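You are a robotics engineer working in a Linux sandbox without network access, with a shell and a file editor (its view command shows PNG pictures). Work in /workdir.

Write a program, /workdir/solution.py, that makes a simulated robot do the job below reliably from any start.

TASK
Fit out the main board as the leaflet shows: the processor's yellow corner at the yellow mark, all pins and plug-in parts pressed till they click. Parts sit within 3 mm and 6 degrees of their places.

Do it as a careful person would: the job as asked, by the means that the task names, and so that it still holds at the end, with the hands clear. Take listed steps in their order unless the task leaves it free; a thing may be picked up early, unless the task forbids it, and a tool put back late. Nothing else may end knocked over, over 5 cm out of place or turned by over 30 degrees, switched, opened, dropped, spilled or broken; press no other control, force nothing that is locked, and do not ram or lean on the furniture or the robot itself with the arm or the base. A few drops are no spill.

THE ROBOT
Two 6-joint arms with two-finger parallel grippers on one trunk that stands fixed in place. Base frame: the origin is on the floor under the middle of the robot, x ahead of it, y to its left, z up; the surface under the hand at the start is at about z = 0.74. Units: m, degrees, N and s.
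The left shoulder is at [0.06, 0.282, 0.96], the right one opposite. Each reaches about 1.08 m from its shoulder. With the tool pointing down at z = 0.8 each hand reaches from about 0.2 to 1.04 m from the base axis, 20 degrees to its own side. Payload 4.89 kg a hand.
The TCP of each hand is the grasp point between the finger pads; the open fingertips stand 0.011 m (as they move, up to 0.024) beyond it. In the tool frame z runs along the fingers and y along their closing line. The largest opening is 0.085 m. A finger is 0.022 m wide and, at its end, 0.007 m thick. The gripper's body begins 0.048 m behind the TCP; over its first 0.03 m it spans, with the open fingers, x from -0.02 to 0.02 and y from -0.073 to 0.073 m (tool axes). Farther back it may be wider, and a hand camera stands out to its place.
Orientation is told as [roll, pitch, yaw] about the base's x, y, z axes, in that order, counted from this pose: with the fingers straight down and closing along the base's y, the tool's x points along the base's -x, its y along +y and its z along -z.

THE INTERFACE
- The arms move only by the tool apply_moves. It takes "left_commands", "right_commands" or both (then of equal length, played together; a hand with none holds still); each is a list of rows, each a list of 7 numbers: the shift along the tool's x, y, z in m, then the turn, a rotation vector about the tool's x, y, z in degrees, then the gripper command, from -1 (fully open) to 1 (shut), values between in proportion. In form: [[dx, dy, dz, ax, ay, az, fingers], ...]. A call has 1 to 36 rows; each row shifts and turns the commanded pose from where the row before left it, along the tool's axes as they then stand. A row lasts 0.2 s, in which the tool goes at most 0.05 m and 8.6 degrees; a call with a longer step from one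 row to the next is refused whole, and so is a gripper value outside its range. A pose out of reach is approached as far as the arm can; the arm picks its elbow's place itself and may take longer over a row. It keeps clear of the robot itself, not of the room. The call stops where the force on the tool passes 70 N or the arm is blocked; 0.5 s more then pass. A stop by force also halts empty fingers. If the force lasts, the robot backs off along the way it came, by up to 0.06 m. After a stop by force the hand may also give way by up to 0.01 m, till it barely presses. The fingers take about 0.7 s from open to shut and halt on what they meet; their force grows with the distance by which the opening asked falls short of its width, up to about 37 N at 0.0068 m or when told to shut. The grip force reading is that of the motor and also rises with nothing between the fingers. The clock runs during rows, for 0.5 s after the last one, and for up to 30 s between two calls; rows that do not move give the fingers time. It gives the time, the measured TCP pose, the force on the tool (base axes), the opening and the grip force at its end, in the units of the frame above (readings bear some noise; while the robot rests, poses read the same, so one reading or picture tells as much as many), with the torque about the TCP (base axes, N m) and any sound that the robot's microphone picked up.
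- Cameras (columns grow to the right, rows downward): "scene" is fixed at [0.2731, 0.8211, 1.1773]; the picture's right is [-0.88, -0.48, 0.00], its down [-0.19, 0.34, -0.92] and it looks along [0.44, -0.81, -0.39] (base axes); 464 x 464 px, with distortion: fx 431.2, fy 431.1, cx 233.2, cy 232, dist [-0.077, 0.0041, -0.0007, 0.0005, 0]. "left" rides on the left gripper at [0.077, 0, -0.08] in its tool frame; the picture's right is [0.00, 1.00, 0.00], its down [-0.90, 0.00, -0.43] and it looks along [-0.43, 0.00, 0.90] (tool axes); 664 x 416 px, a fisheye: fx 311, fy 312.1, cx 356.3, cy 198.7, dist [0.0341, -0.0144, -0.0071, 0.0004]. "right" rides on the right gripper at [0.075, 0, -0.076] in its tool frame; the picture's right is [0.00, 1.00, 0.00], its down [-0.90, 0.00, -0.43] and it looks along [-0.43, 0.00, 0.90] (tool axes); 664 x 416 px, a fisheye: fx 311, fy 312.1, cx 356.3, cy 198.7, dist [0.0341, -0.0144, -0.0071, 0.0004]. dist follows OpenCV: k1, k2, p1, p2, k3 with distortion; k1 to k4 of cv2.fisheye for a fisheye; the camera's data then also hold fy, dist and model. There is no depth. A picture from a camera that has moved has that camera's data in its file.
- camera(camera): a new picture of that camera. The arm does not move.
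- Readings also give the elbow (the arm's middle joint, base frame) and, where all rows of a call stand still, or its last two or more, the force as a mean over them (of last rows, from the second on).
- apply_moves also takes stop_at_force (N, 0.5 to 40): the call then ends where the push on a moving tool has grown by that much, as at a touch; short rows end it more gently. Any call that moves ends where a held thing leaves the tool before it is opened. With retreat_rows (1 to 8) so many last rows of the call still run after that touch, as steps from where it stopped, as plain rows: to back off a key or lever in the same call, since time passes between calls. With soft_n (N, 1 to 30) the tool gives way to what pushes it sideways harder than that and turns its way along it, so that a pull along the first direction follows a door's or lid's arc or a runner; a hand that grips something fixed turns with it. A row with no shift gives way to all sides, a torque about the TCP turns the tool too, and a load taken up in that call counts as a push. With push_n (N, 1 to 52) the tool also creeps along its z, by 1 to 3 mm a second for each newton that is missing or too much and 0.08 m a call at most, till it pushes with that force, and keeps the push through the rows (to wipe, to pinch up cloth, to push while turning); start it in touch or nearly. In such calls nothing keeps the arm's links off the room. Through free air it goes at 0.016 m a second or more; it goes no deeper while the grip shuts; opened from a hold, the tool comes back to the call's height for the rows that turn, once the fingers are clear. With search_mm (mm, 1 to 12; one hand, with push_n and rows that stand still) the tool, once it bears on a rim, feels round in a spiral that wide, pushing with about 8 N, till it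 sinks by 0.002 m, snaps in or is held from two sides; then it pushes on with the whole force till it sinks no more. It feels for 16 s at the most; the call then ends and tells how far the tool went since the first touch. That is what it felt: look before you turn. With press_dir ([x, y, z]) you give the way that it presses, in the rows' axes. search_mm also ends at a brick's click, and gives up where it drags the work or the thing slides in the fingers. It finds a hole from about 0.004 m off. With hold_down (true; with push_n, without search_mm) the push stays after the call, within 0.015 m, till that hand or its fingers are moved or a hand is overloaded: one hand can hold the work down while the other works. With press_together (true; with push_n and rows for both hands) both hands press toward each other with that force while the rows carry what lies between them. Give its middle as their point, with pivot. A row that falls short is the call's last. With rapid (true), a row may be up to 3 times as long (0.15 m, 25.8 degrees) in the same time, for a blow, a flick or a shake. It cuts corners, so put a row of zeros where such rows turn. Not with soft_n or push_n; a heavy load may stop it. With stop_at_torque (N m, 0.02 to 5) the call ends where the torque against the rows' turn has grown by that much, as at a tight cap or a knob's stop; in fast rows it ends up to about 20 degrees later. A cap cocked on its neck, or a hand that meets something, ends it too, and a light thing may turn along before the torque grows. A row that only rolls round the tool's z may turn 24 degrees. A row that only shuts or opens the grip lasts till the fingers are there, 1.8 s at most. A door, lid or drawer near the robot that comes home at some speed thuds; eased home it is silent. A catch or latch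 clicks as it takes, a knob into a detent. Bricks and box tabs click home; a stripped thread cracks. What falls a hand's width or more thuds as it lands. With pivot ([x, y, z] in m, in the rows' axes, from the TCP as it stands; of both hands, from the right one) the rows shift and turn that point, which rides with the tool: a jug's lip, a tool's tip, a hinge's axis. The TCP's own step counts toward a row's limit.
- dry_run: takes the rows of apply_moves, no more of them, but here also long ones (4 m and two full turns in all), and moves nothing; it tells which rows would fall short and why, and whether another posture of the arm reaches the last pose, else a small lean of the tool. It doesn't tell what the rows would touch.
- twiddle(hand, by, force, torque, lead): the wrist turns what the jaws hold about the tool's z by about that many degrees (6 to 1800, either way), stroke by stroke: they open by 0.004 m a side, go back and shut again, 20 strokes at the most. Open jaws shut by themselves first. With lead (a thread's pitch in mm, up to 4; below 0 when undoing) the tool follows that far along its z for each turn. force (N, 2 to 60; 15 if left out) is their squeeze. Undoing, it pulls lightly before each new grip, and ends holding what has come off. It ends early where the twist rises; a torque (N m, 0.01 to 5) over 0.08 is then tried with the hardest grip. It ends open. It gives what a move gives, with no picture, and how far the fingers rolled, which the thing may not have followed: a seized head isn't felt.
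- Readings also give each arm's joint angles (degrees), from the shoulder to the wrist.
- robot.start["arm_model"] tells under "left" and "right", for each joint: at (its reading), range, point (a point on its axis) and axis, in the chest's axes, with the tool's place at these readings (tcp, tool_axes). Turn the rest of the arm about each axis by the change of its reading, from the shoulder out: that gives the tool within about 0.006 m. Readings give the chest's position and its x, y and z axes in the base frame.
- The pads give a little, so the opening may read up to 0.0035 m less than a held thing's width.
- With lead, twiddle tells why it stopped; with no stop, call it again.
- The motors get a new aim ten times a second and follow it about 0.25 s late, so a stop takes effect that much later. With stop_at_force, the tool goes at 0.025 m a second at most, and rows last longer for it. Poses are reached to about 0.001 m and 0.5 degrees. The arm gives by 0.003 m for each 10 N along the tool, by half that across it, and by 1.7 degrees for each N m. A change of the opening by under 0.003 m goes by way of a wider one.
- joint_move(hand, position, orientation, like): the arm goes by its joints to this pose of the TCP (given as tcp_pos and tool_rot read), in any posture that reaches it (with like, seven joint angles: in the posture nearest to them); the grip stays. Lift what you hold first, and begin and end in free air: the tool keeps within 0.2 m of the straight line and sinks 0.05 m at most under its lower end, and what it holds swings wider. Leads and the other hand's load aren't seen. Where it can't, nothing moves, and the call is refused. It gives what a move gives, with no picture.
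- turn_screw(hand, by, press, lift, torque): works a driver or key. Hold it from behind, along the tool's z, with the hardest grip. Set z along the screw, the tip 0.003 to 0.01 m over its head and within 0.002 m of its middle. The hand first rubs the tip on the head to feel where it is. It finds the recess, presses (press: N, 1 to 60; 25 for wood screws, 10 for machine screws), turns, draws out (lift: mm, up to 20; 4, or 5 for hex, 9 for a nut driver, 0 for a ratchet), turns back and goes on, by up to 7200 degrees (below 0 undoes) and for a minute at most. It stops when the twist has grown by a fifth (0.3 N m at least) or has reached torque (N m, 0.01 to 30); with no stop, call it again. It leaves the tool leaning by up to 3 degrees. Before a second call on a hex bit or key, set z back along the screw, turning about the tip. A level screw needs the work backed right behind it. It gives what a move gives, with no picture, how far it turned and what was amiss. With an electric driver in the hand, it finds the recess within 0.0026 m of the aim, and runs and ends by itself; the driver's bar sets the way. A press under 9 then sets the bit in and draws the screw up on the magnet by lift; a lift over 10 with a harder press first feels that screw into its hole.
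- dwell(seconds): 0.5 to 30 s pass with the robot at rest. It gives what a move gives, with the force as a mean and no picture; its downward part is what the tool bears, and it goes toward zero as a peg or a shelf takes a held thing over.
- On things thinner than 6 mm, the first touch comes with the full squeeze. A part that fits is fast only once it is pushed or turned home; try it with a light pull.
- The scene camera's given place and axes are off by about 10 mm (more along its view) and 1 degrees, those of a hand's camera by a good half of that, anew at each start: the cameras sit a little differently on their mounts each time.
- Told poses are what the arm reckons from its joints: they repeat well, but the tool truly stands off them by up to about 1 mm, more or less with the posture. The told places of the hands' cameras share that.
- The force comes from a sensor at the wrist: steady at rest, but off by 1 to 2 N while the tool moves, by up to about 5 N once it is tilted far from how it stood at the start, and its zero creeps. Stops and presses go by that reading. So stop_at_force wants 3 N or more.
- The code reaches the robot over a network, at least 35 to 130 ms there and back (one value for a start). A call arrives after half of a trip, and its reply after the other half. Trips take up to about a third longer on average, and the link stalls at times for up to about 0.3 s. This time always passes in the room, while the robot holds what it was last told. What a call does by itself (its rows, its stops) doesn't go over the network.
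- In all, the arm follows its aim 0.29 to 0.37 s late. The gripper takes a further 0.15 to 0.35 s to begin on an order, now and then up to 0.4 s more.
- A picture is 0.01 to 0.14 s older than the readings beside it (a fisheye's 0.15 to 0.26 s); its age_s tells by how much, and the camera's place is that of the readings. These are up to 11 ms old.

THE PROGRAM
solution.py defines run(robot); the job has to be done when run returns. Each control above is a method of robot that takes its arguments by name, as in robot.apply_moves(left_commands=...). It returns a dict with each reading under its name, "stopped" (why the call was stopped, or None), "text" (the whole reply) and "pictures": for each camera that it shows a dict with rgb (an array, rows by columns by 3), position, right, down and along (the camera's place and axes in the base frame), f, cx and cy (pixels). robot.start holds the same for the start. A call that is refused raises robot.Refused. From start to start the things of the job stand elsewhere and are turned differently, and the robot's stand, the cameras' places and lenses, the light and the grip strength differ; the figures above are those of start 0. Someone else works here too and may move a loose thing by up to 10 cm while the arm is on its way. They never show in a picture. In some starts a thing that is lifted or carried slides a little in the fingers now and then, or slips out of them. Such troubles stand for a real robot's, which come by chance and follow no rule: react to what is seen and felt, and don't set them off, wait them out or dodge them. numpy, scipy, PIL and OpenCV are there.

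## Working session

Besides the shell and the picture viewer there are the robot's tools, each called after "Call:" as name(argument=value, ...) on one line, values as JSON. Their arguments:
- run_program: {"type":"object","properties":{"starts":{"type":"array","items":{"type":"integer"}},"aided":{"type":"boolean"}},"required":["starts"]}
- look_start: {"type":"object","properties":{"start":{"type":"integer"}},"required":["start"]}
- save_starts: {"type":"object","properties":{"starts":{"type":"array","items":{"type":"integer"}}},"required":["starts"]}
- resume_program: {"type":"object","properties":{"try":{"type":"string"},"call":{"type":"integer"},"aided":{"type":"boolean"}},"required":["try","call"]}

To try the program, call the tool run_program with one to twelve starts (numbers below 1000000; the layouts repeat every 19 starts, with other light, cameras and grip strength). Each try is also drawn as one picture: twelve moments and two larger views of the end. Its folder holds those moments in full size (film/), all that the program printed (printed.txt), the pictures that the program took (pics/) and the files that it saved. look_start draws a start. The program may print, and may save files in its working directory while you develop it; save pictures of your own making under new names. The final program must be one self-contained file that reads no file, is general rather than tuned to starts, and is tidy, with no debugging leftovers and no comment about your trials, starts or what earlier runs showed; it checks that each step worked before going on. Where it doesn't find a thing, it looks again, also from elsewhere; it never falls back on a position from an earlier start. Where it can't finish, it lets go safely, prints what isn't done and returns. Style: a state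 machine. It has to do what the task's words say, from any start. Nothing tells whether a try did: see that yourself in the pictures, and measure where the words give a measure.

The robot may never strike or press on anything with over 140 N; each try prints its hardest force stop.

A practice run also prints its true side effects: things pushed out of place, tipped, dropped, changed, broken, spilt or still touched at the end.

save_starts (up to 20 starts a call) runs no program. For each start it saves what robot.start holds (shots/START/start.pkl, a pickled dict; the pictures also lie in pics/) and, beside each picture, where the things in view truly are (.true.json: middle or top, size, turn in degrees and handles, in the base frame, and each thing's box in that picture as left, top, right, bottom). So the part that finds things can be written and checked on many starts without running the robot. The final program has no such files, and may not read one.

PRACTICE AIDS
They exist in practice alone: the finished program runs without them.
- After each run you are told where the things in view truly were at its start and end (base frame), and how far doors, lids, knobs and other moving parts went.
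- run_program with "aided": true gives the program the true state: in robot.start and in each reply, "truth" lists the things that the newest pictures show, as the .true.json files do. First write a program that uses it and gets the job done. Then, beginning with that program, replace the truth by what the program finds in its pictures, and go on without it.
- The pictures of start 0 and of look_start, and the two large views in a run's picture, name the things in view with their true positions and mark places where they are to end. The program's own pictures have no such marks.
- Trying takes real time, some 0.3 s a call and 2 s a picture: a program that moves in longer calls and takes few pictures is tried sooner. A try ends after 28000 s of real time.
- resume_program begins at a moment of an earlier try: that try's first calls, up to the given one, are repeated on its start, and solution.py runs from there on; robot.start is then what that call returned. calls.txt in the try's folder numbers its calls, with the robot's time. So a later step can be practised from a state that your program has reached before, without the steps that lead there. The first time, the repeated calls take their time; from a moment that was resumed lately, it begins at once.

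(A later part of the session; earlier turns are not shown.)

View /workdir/v/ev.png

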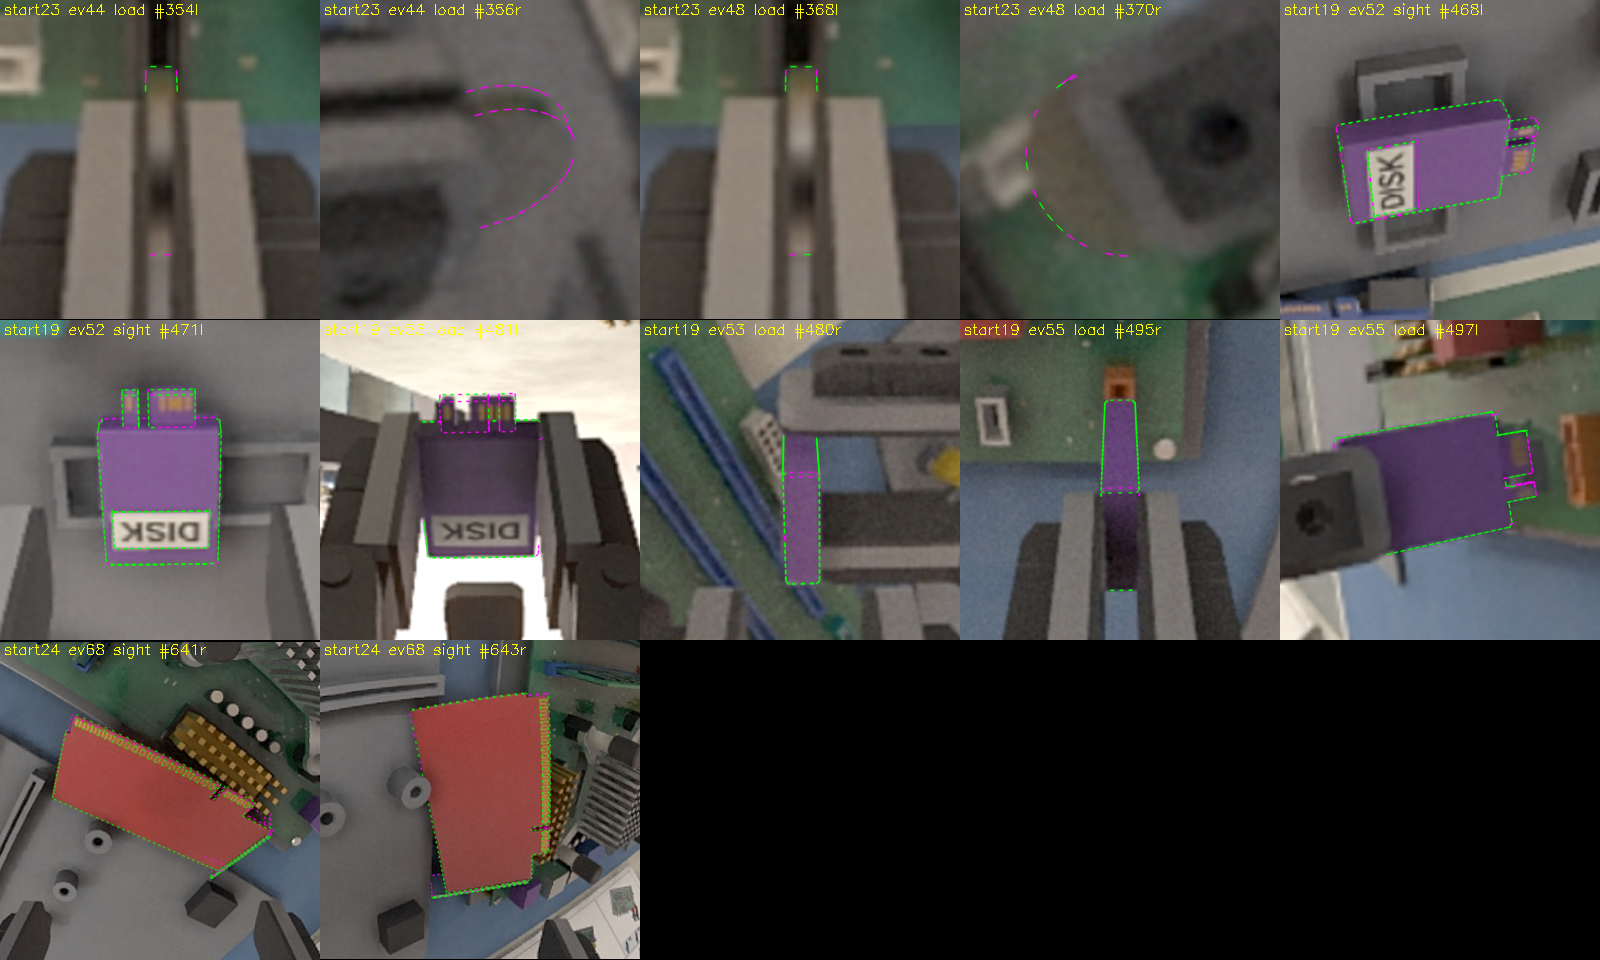

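```bash
cd /workdir; grep -n "CHOOSE\|RECOVER\|SKIP\|SET_DOWN\|plan \|sight\|seek\|load\|fitted\|thud\|stock" runs/014_start28/log.txt | sed 's/mounts.*//; s/cpu.*//; s/  */ /g' | cut -c1-150 | awk -F'[: ]' '$1>150' | grep -v "CHOOSE" | sed -n 1,150p
```

```text
154: 614.2 #289 fitted push pin beside 0.1 height 0.6 tilt 0.4 (-0.0 -0.1 0.5)(0.2 0.4 -0.0) ev21 score 0.54/67 truth(-0.5 -0.2 1.2) tilt 0/1
157: 614.2 #289 plan right 14.0 [w13 tip(0,0,25) v5.4 t45 g6.5 s0.0 c8.9]
159: 623.9 #293 sight False (0.0 -0.0 -0.0)(0.0 0.0 0.0) ev22 score 0.04/103 truth(-55.0 65.2 -0.4) tilt 90/90
161: 634.2 #297 seek (707.0 -270.2 755.0) ('(652.6 -206.8 751.1)', 'ev23 score 0.49/120 truth(-0.6 1.8 -0.1) tilt 92/90')
163: 634.2 #297 plan right 21.0 [w4 tip(-4,-2,0) v4.3 t11 g2.5 s0.0 c13.0] HO [w13 tip(0,0,26) v8.8 t0 g6.5 s0.0 c1.9]
166: 645.0 #302 sight True (0.2 0.6 0.4)(-27.6 -72.0 1.3) ev24 score 0.41/157 truth(-0.8 1.2 -0.5) tilt 90/90
167: 645.0 #302 plan right 19.7 [w9 tip(0,-4,14) v3.5 t6 g4.0 s0.1 c9.8] HO [w13 tip(0,-0,32) v5.9 t0 g6.5 s0.0 c3.1]
170: 652.8 #305 sight True (-0.0 0.4 -0.0)(-1.1 -1.5 -0.0) ev25 score 0.41/219 truth(-0.8 0.8 -0.5) tilt 90/90
171: 652.8 #305 plan right 20.1 [w9 tip(-0,-4,14) v3.7 t8 g4.0 s0.5 c10.5] HO [w13 tip(-0,-0,32) v5.9 t0 g6.5 s0.0 c3.1]
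174: 664.0 #307 RECOVER the fingers met something on their way to the push pin 
178: 665.7 #308 plan right 20.2 [w4 tip(0,-2,0) v2.6 t8 g4.0 s0.0 c12.3] HO [w13 tip(0,0,26) v8.8 t0 g6.5 s0.0 c1.9]
181: 676.5 #313 sight True (-0.2 -0.0 0.1)(3.3 8.7 -0.0) ev26 score 0.40/159 truth(-0.7 0.8 -0.6) tilt 90/90
182: 676.5 #313 plan right 20.0 [w4 tip(0,-4,0) v4.3 t2 g2.5 s0.0 c12.0] HO [w13 tip(0,0,26) v8.8 t0 g6.5 s0.0 c1.9]
191: 697.1 #324 load True (0.0 0.3 0.2)(-0.4 0.1 -0.1) ev27 score 0.57/103 truth(-1.5 0.8 -0.4) tilt 47/46
198: 715.3 #334 load True (-0.2 -0.4 -1.0)(-0.2 0.0 -0.0) ev28 score 0.50/57 truth(0.6 0.1 1.3) tilt 0/1
207: 728.7 #342 fitted push pin beside 0.4 height 0.2 tilt 0.3 (-0.2 -0.4 0.2)(0.3 0.1 -0.0) ev29 score 0.48/79 truth(0.3 0.4 1.5) tilt 0/1
210: 728.7 #342 plan None
212: 742.2 #347 sight False (0.0 -0.0 0.0)(0.0 0.0 0.0) ev30 score 0.00/9 truth(-61.7 173.5 7.5) tilt 91/90
214: 750.0 #351 seek (722.7 -264.5 755.0) ('(730.2 -140.0 755.3)', 'ev31 score 0.13/88 truth(-69.2 49.0 -9.3) tilt 92/90')
216: 750.0 #351 plan right 14.6 [w9 tip(-8,0,14) v8.0 t3 g6.5 s0.0 c4.9] HO [w13 tip(0,0,34) v4.6 t0 g6.5 s0.0 c3.7]
219: 768.9 #356 sight True (9.8 -18.0 -4.7)(-62.7 -71.7 68.5) ev32 score 0.17/119 truth(-79.0 67.0 -4.6) tilt 92/90
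220: 768.9 #356 plan right 15.4 [w9 tip(0,-6,14) v5.8 t2 g6.5 s0.0 c5.7] HO [w13 tip(0,0,34) v4.6 t0 g6.5 s0.0 c3.7]
222: 777.1 #358 sight True (16.2 10.1 1.0)(-59.4 56.3 75.5) ev33 score 0.17/162 truth(-95.2 56.8 -5.6) tilt 91/90
223: 777.1 #358 plan right 22.6 [w9 tip(-3,-2,14) v3.5 t15 g2.5 s0.0 c12.9] HO [w13 tip(-0,-0,33) v5.0 t15 g6.5 s0.0 c3.6]
226: 789.5 #361 sight False (-0.0 -0.0 0.0)(0.0 0.0 0.0) ev34 score 0.15/195 truth(-95.2 56.8 -5.6) tilt 91/90
228: 801.2 #365 seek (730.2 -140.0 755.0) None
229: 813.8 #369 seek (730.2 -140.0 755.0) None
234: 866.3 #403 stock 16 views; missing ['push pin', 'coin cell', 'memory card'] 
235: 866.3 #403 RECOVER the push pin is not to be seen 
238: 929.4 #435 stock 16 views; missing ['coin cell', 'memory card'] 
241: 929.4 #435 plan left 14.8 [w9 tip(0,-8,14) v8.0 t1 g6.5 s0.0 c4.7] HO [w13 tip(0,0,34) v4.6 t0 g6.5 s0.0 c4.1]
244: 960.9 #440 sight True (17.0 -9.5 4.3)(-54.1 -102.7 -61.0) ev37 score 0.20/120 truth(-177.4 -310.2 28.3) tilt 100/0
245: 960.9 #440 plan left 15.9 [w9 tip(-7,4,14) v8.0 t16 g6.5 s0.0 c5.8] HO [w13 tip(0,0,34) v4.6 t0 g6.5 s0.0 c4.1]
247: 970.2 #442 sight True (-5.6 1.9 -4.3)(-22.7 25.5 20.6) ev38 score 0.22/134 truth(-171.8 -312.1 32.6) tilt 67/0
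248: 970.2 #442 plan left 8.3 [w13 tip(-6,3,27) v9.6 t22 g6.5 s0.0 c4.2]
251: 980.3 #445 sight True (-1.7 -1.0 1.9)(-2.0 2.9 1.3) ev39 score 0.34/85 truth(-170.0 -311.1 30.7) tilt 63/0
252: 980.3 #445 plan left 7.7 [w13 tip(-4,2,26) v9.9 t33 g6.5 s0.0 c4.9]
259: 999.9 #454 load False (0.0 0.0 -0.0)(0.0 -0.0 -0.0) ev40 score 0.07/60 truth(-0.3 -75.1 -23.1) tilt 0/0
260: 999.9 #454 RECOVER the push pin is not to be made out in the fingers 
264: 1002.7 #457 load False (0.0 -0.0 0.0)(-0.0 0.0 -0.0) ev41 score 0.09/59 truth(-74.6 0.5 -22.9) tilt 0/0
265: 1002.7 #457 RECOVER the push pin is not to be made out in the fingers 
269: 1007.7 #461 load True (6.9 5.3 -1.3)(8.8 -10.5 0.7) ev42 score 0.23/63 truth(-2.7 -76.9 -21.8) tilt 14/0
273: 1024.5 #467 load False (-0.0 0.0 0.0)(-0.0 0.0 -0.0) ev43 score 0.16/62 truth(-74.7 0.5 -23.5) tilt 0/0
274: 1024.5 #467 RECOVER the push pin is not to be made out in the fingers 
278: 1029.1 #471 load False (-0.0 0.0 0.0)(-0.0 0.0 -0.0) ev44 score 0.12/68 truth(-74.8 0.8 -23.4) tilt 0/0
279: 1029.1 #471 RECOVER the push pin is not to be made out in the fingers 
280: 1029.1 #471 SET_DOWN 
284: 1045.3 #476 plan right 5.2 [w13 tip(0,0,26) v8.8 t0 g6.5 s0.0 c3.2]
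289: 1060.2 #482 sight False (0.0 0.0 0.0)(0.0 0.0 0.0) ev45 score 0.00/118 truth(172.0 36.0 22.0) tilt 0/1
291: 1066.0 #486 seek (430.0 -70.0 755.0) None
292: 1077.4 #490 seek (430.0 -70.0 755.0) None
296: 1128.1 #525 stock 16 views; missing ['memory card'] 
299: 1128.1 #525 plan right 39.2 [w42 tip(6,-4,21) v4.0 t1 g2.5 s0.0 c17.2]
302: 1168.0 #530 sight True (-1.0 0.8 2.6)(0.0 -2.9 3.8) ev47 score 0.11/130 truth(-103.3 56.2 -6.0) tilt 92/90
303: 1168.0 #530 plan right 31.4 [w9 tip(0,3,9) v1.9 t32 g6.5 s0.0 c19.7] HO [w13 tip(0,9,33) v6.4 t15 g6.5 s0.0 c3.7]
306: 1176.7 #533 sight False (0.0 0.0 0.0)(0.0 0.0 0.0) ev48 score 0.10/184 truth(-103.3 56.2 -6.0) tilt 92/90
308: 1184.9 #537 seek (765.2 -148.0 755.0) ('(662.9 -92.4 746.4)', 'ev49 score 0.58/65 truth(-1.9 1.4 -0.4) tilt 91/90')
310: 1184.9 #537 plan right 29.8 [w4 tip(-4,0,-3) v4.3 t3 g1.6 s1.0 c22.2] HO [w13 tip(0,0,26) v8.8 t0 g6.5 s0.0 c1.6]
313: 1202.3 #542 sight True (-0.4 1.0 -0.2)(0.1 0.7 0.8) ev50 score 0.55/149 truth(-1.5 0.5 -0.2) tilt 91/90
314: 1202.3 #542 plan right 39.0 [w42 tip(-4,-10,21) v6.2 t18 g2.5 s0.0 c17.0]
317: 1211.2 #545 sight True (0.1 -0.1 0.2)(0.1 0.4 0.1) ev51 score 0.52/204 truth(-1.6 0.6 -0.4) tilt 90/90
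318: 1211.2 #545 plan right 40.9 [w42 tip(-4,-10,21) v6.2 t18 g2.5 s1.5 c18.9]
323: 1221.8 #549 SET_DOWN 
327: 1232.0 #553 plan right 16.1 [w4 tip(-4,0,0) v4.3 t3 g6.5 s0.0 c8.5] HO [w13 tip(0,0,26) v8.8 t0 g6.5 s0.0 c1.6]
330: 1241.3 #558 sight True (0.3 0.7 0.3)(4.3 -0.4 2.5) ev52 score 0.54/165 truth(-1.3 0.3 0.3) tilt 90/90
331: 1241.3 #558 plan right 14.8 [w9 tip(-6,0,14) v5.8 t2 g6.5 s0.0 c5.1] HO [w13 tip(-0,-0,34) v4.6 t0 g6.5 s0.0 c3.7]
334: 1246.1 #561 sight True (-0.0 0.0 -0.0)(3.7 -0.1 -0.3) ev53 score 0.57/237 truth(-1.3 0.3 0.3) tilt 90/90
335: 1246.1 #561 plan right 15.7 [w4 tip(-4,0,0) v4.3 t5 g6.5 s0.0 c8.1] HO [w13 tip(0,0,26) v8.8 t0 g6.5 s0.0 c1.6]
338: 1250.9 #564 sight True (0.2 -0.0 -0.0)(2.8 -0.2 -0.0) ev54 score 0.60/238 truth(-1.4 0.4 0.3) tilt 90/90
339: 1250.9 #564 plan right 16.2 [w4 tip(-4,0,0) v4.3 t8 g6.5 s0.0 c8.6] HO [w13 tip(0,0,26) v8.8 t0 g6.5 s0.0 c1.6]
346: 1270.9 #574 load True (0.1 0.2 0.3)(-0.3 -0.1 -0.0) ev55 score 0.54/103 truth(-1.8 0.3 -0.3) tilt 47/46
353: 1292.1 #584 load True (0.0 -0.2 0.4)(0.1 -0.6 -0.0) ev56 score 0.46/59 truth(-0.6 -0.0 1.2) tilt 1/0
362: 1305.8 #592 fitted push pin beside 0.6 height 0.8 tilt 0.3 (0.5 0.2 0.8)(0.3 0.0 -0.0) ev57 score 0.42/82 truth(-0.4 -0.6 0.9) tilt 0/1
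365: 1305.8 #592 plan left 3.8 [w50 tip(0,0,6) v8.5 t2 g6.5 s0.0 c2.1]
370: 1318.7 #597 sight True (-0.8 0.2 1.0)(-1.0 0.9 -0.2) ev58 score 0.62/512 truth(0.2 -0.4 -0.5) tilt 1/0
371: 1318.7 #597 plan left 3.7 [w50 tip(0,0,6) v8.5 t1 g6.5 s0.0 c2.1]
378: 1346.0 #607 load True (-0.1 -0.6 -1.3)(0.1 -0.3 -0.0) ev59 score 0.62/406 truth(0.1 0.7 0.1) tilt 1/1
386: 1357.9 #614 fitted narrow heat sink beside 0.2 height -0.5 tilt 0.2 (0.0 -0.1 -0.6)(-0.1 -0.1 0.1) ev60 score 0.72/454 truth(0.3 0.6 0.3) tilt 0/
389: 1357.9 #614 plan left 3.8 [w28 tip(-0,0,8) v6.7 t1 g6.5 s0.0 c2.5]
392: 1370.5 #619 sight True (-1.6 -0.1 1.7)(-0.8 0.8 -0.0) ev61 score 0.74/577 truth(0.1 0.6 -0.4) tilt 0/0
393: 1370.5 #619 plan left 3.5 [w28 tip(-0,0,8) v6.7 t0 g6.5 s0.0 c2.2]
400: 1389.2 #628 load True (-0.2 -0.3 -0.8)(0.1 0.0 0.1) ev62 score 0.64/342 truth(-0.1 1.1 0.0) tilt 0/0
408: 1401.1 #635 fitted square heat sink beside 0.1 height -0.6 tilt 0.3 (-0.1 -0.0 -0.7)(0.1 0.2 -0.2) ev63 score 0.68/344 truth(0.4 0.7 0.4) tilt 0/
411: 1401.1 #635 plan left 5.5 [w20 tip(0,-1,8) v6.9 t16 g6.5 s0.0 c3.1]
414: 1416.8 #641 sight True (-0.6 -0.2 0.7)(-2.1 3.8 0.2) ev64 score 0.70/215
415: 1416.8 #641 plan left 5.3 [w20 tip(0,-1,8) v6.9 t15 g6.5 s0.0 c2.9]
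422: 1436.6 #650 load True (-0.1 -0.2 -3.1)(0.1 0.5 -0.0) ev65 score 0.56/94
429: 1445.3 #656 fitted switch beside 0.2 height 0.8 tilt 0.7 (-0.1 -0.2 0.7)(-0.6 0.2 0.2) ev66 score 0.70/145
432: 1445.3 #656 plan right 22.2 [w10 tip(0,-3,-5) v2.9 t3 g6.5 s0.0 c11.9] HO [w14 tip(8,4,13) v4.7 t0 g6.5 s0.0 c3.7]
435: 1460.1 #661 sight False (0.0 0.0 0.0)(0.0 0.0 0.0) ev67 score 0.06/96
437: 1467.9 #665 seek (745.1 -132.9 755.0) None
438: 1483.7 #670 seek (745.1 -132.9 755.0) None
442: 1536.5 #704 stock 16 views; missing ['buzzer', 'memory card'] 
443: 1536.5 #704 RECOVER the buzzer is not to be seen 
446: 1597.1 #736 stock 16 views; missing ['memory card'] 
449: 1597.1 #736 plan None
451: 1624.0 #740 sight True (-13.2 5.6 -0.1)(16.9 -125.5 98.6) ev70 score 0.16/55
452: 1624.0 #740 plan left 33.1 [w4 tip(-1,0,-6) v2.7 t5 g1.6 s0.0 c22.9] HO [w14 tip(-8,-4,11) v5.9 t0 g6.5 s0.0 c3.6]
455: 1632.5 #743 sight True (0.6 1.1 -3.0)(15.1 -5.5 2.1) ev71 score 0.18/82
456: 1632.5 #743 plan None
457: 1632.5 #743 RECOVER there is no room to take the buzzer 
460: 1632.5 #743 plan None
461: 1642.5 #747 sight False (-0.0 0.0 0.0)(0.0 0.0 0.0) ev72 score 0.11/62
463: 1649.9 #751 seek (847.4 252.9 755.0) None
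464: 1659.1 #755 seek (847.4 252.9 755.0) None
467: 1704.2 #788 stock 16 views; missing ['buzzer', 'memory card'] 
468: 1704.2 #788 RECOVER the buzzer is not to be seen 
471: 1759.0 #820 stock 16 views; missing ['buzzer', 'memory card'] 
472: 1759.0 #820 RECOVER the buzzer is not to be seen 
475: 1818.4 #852 stock 16 views; missing ['memory card'] 
478: 1818.4 #852 plan None
479: 1843.4 #856 sight False (0.0 -0.0 0.0)(0.0 0.0 0.0) ev76 score 0.13/58
481: 1851.7 #860 seek (614.7 268.2 755.0) ('(519.1 243.7 751.1)', 'ev77 score 0.29/38')
483: 1851.7 #860 plan left 32.6 [w14 tip(-2,3,14) v3.5 t8 g2.5 s0.0 c10.6]
486: 1867.6 #865 sight False (0.0 0.0 0.0)(0.0 0.0 0.0) ev78 score 0.10/76
488: 1875.1 #869 seek (519.1 243.7 755.0) None
489: 1886.4 #873 seek (519.1 243.7 755.0) None
492: 1931.2 #906 stock 16 views; missing ['buzzer', 'memory card'] 
493: 1931.2 #906 RECOVER the buzzer is not to be seen 
495: 1931.2 #906 SKIPPED ('buzzer', (-27, 58, 1.0))
498: 1931.2 #906 plan left 7.5 [w3 tip(0,-0,12) v4.1 t8 g6.5 s0.0 c5.2]
501: 1959.8 #911 sight True (-0.5 -0.8 1.8)(-20.6 29.3 174.8) ev80 score 0.43/49
502: 1959.8 #911 plan left 7.2 [w3 tip(0,-0,12) v4.1 t19 g6.5 s0.0 c5.0]
504: 1963.0 #913 sight True (-0.1 0.3 -0.2)(17.5 -18.0 -177.2) ev81 score 0.38/61
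505: 1963.0 #913 plan left 6.8 [w3 tip(0,-0,12) v4.1 t10 g6.5 s0.0 c4.5]
507: 1966.6 #915 sight True (-0.5 -0.2 -0.1)(-11.7 -9.0 178.9) ev82 score 0.45/60
508: 1966.6 #915 plan left 6.4 [w3 tip(-0,0,12) v4.1 t2 g6.5 s0.0 c4.1]
518: 1990.7 #925 load False (0.0 0.0 0.0)(0.0 0.0 0.0) ev83 score 0.10/19
519: 1990.7 #925 RECOVER the coin cell is not to be made out in the fingers 
523: 1993.3 #928 load True (-0.3 0.9 0.2)(0.0 0.0 -0.0) ev84 score 0.22/14
529: 2016.0 #932 RECOVER the coin cell did not go in 
533: 2022.6 #937 load True (-0.3 1.0 1.0)(0.0 0.0 -0.0) ev85 score 0.21/12
539: 2039.1 #941 RECOVER the coin cell did not go in 
544: 2042.5 #945 load False (0.0 0.0 0.0)(0.0 0.0 0.0) ev86 score 0.07/10
545: 2042.5 #945 RECOVER the coin cell is not to be made out in the fingers 
546: 2042.5 #945 SET_DOWN 
550: 2058.7 #950 plan left 6.3 [w3 tip(-0,0,12) v4.1 t2 g6.5 s0.0 c4.0]
552: 2067.2 #954 sight False (0.0 -0.0 -0.0)(-0.0 0.0 0.0) ev87 score 0.16/58
554: 2073.3 #958 seek (440.0 100.0 755.0) None
555: 2081.5 #962 seek (440.0 100.0 755.0) None
558: 2123.9 #995 stock 16 views; missing ['memory card'] 
561: 2123.9 #995 plan right 25.7 [w20 tip(-0,-6,2) v3.9 t15 g6.5 s0.0 c13.1] HO [w3 tip(-5,0,15) v3.3 t15 g6.5 s0.0 c3.9]
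565: 2164.1 #1000 sight False (0.0 -0.0 0.0)(0.0 0.0 0.0) ev89 score 0.05/58
568: 2176.3 #1005 seek (687.7 117.3 755.0) ('(573.7 179.0 753.9)', 'ev90 score 0.21/37')
570: 2176.3 #1005 plan left 14.8 [w3 tip(-1,0,15) v3.2 t23 g6.5 s0.0 c9.4]
573: 2188.6 #1010 sight False (0.0 -0.0 0.0)(0.0 0.0 0.0) ev91 score 0.09/51
575: 2195.0 #1014 seek (573.7 179.0 755.0) None
576: 2206.6 #1018 seek (573.7 179.0 755.0) ('(577.8 100.5 768.4)', 'ev92 score 0.13/22')
578: 2206.6 #1018 plan None
579: 2219.0 #1022 sight True (3.3 20.9 -1.2)(6.6 -59.3 -69.0) ev93 score 0.15/46
```

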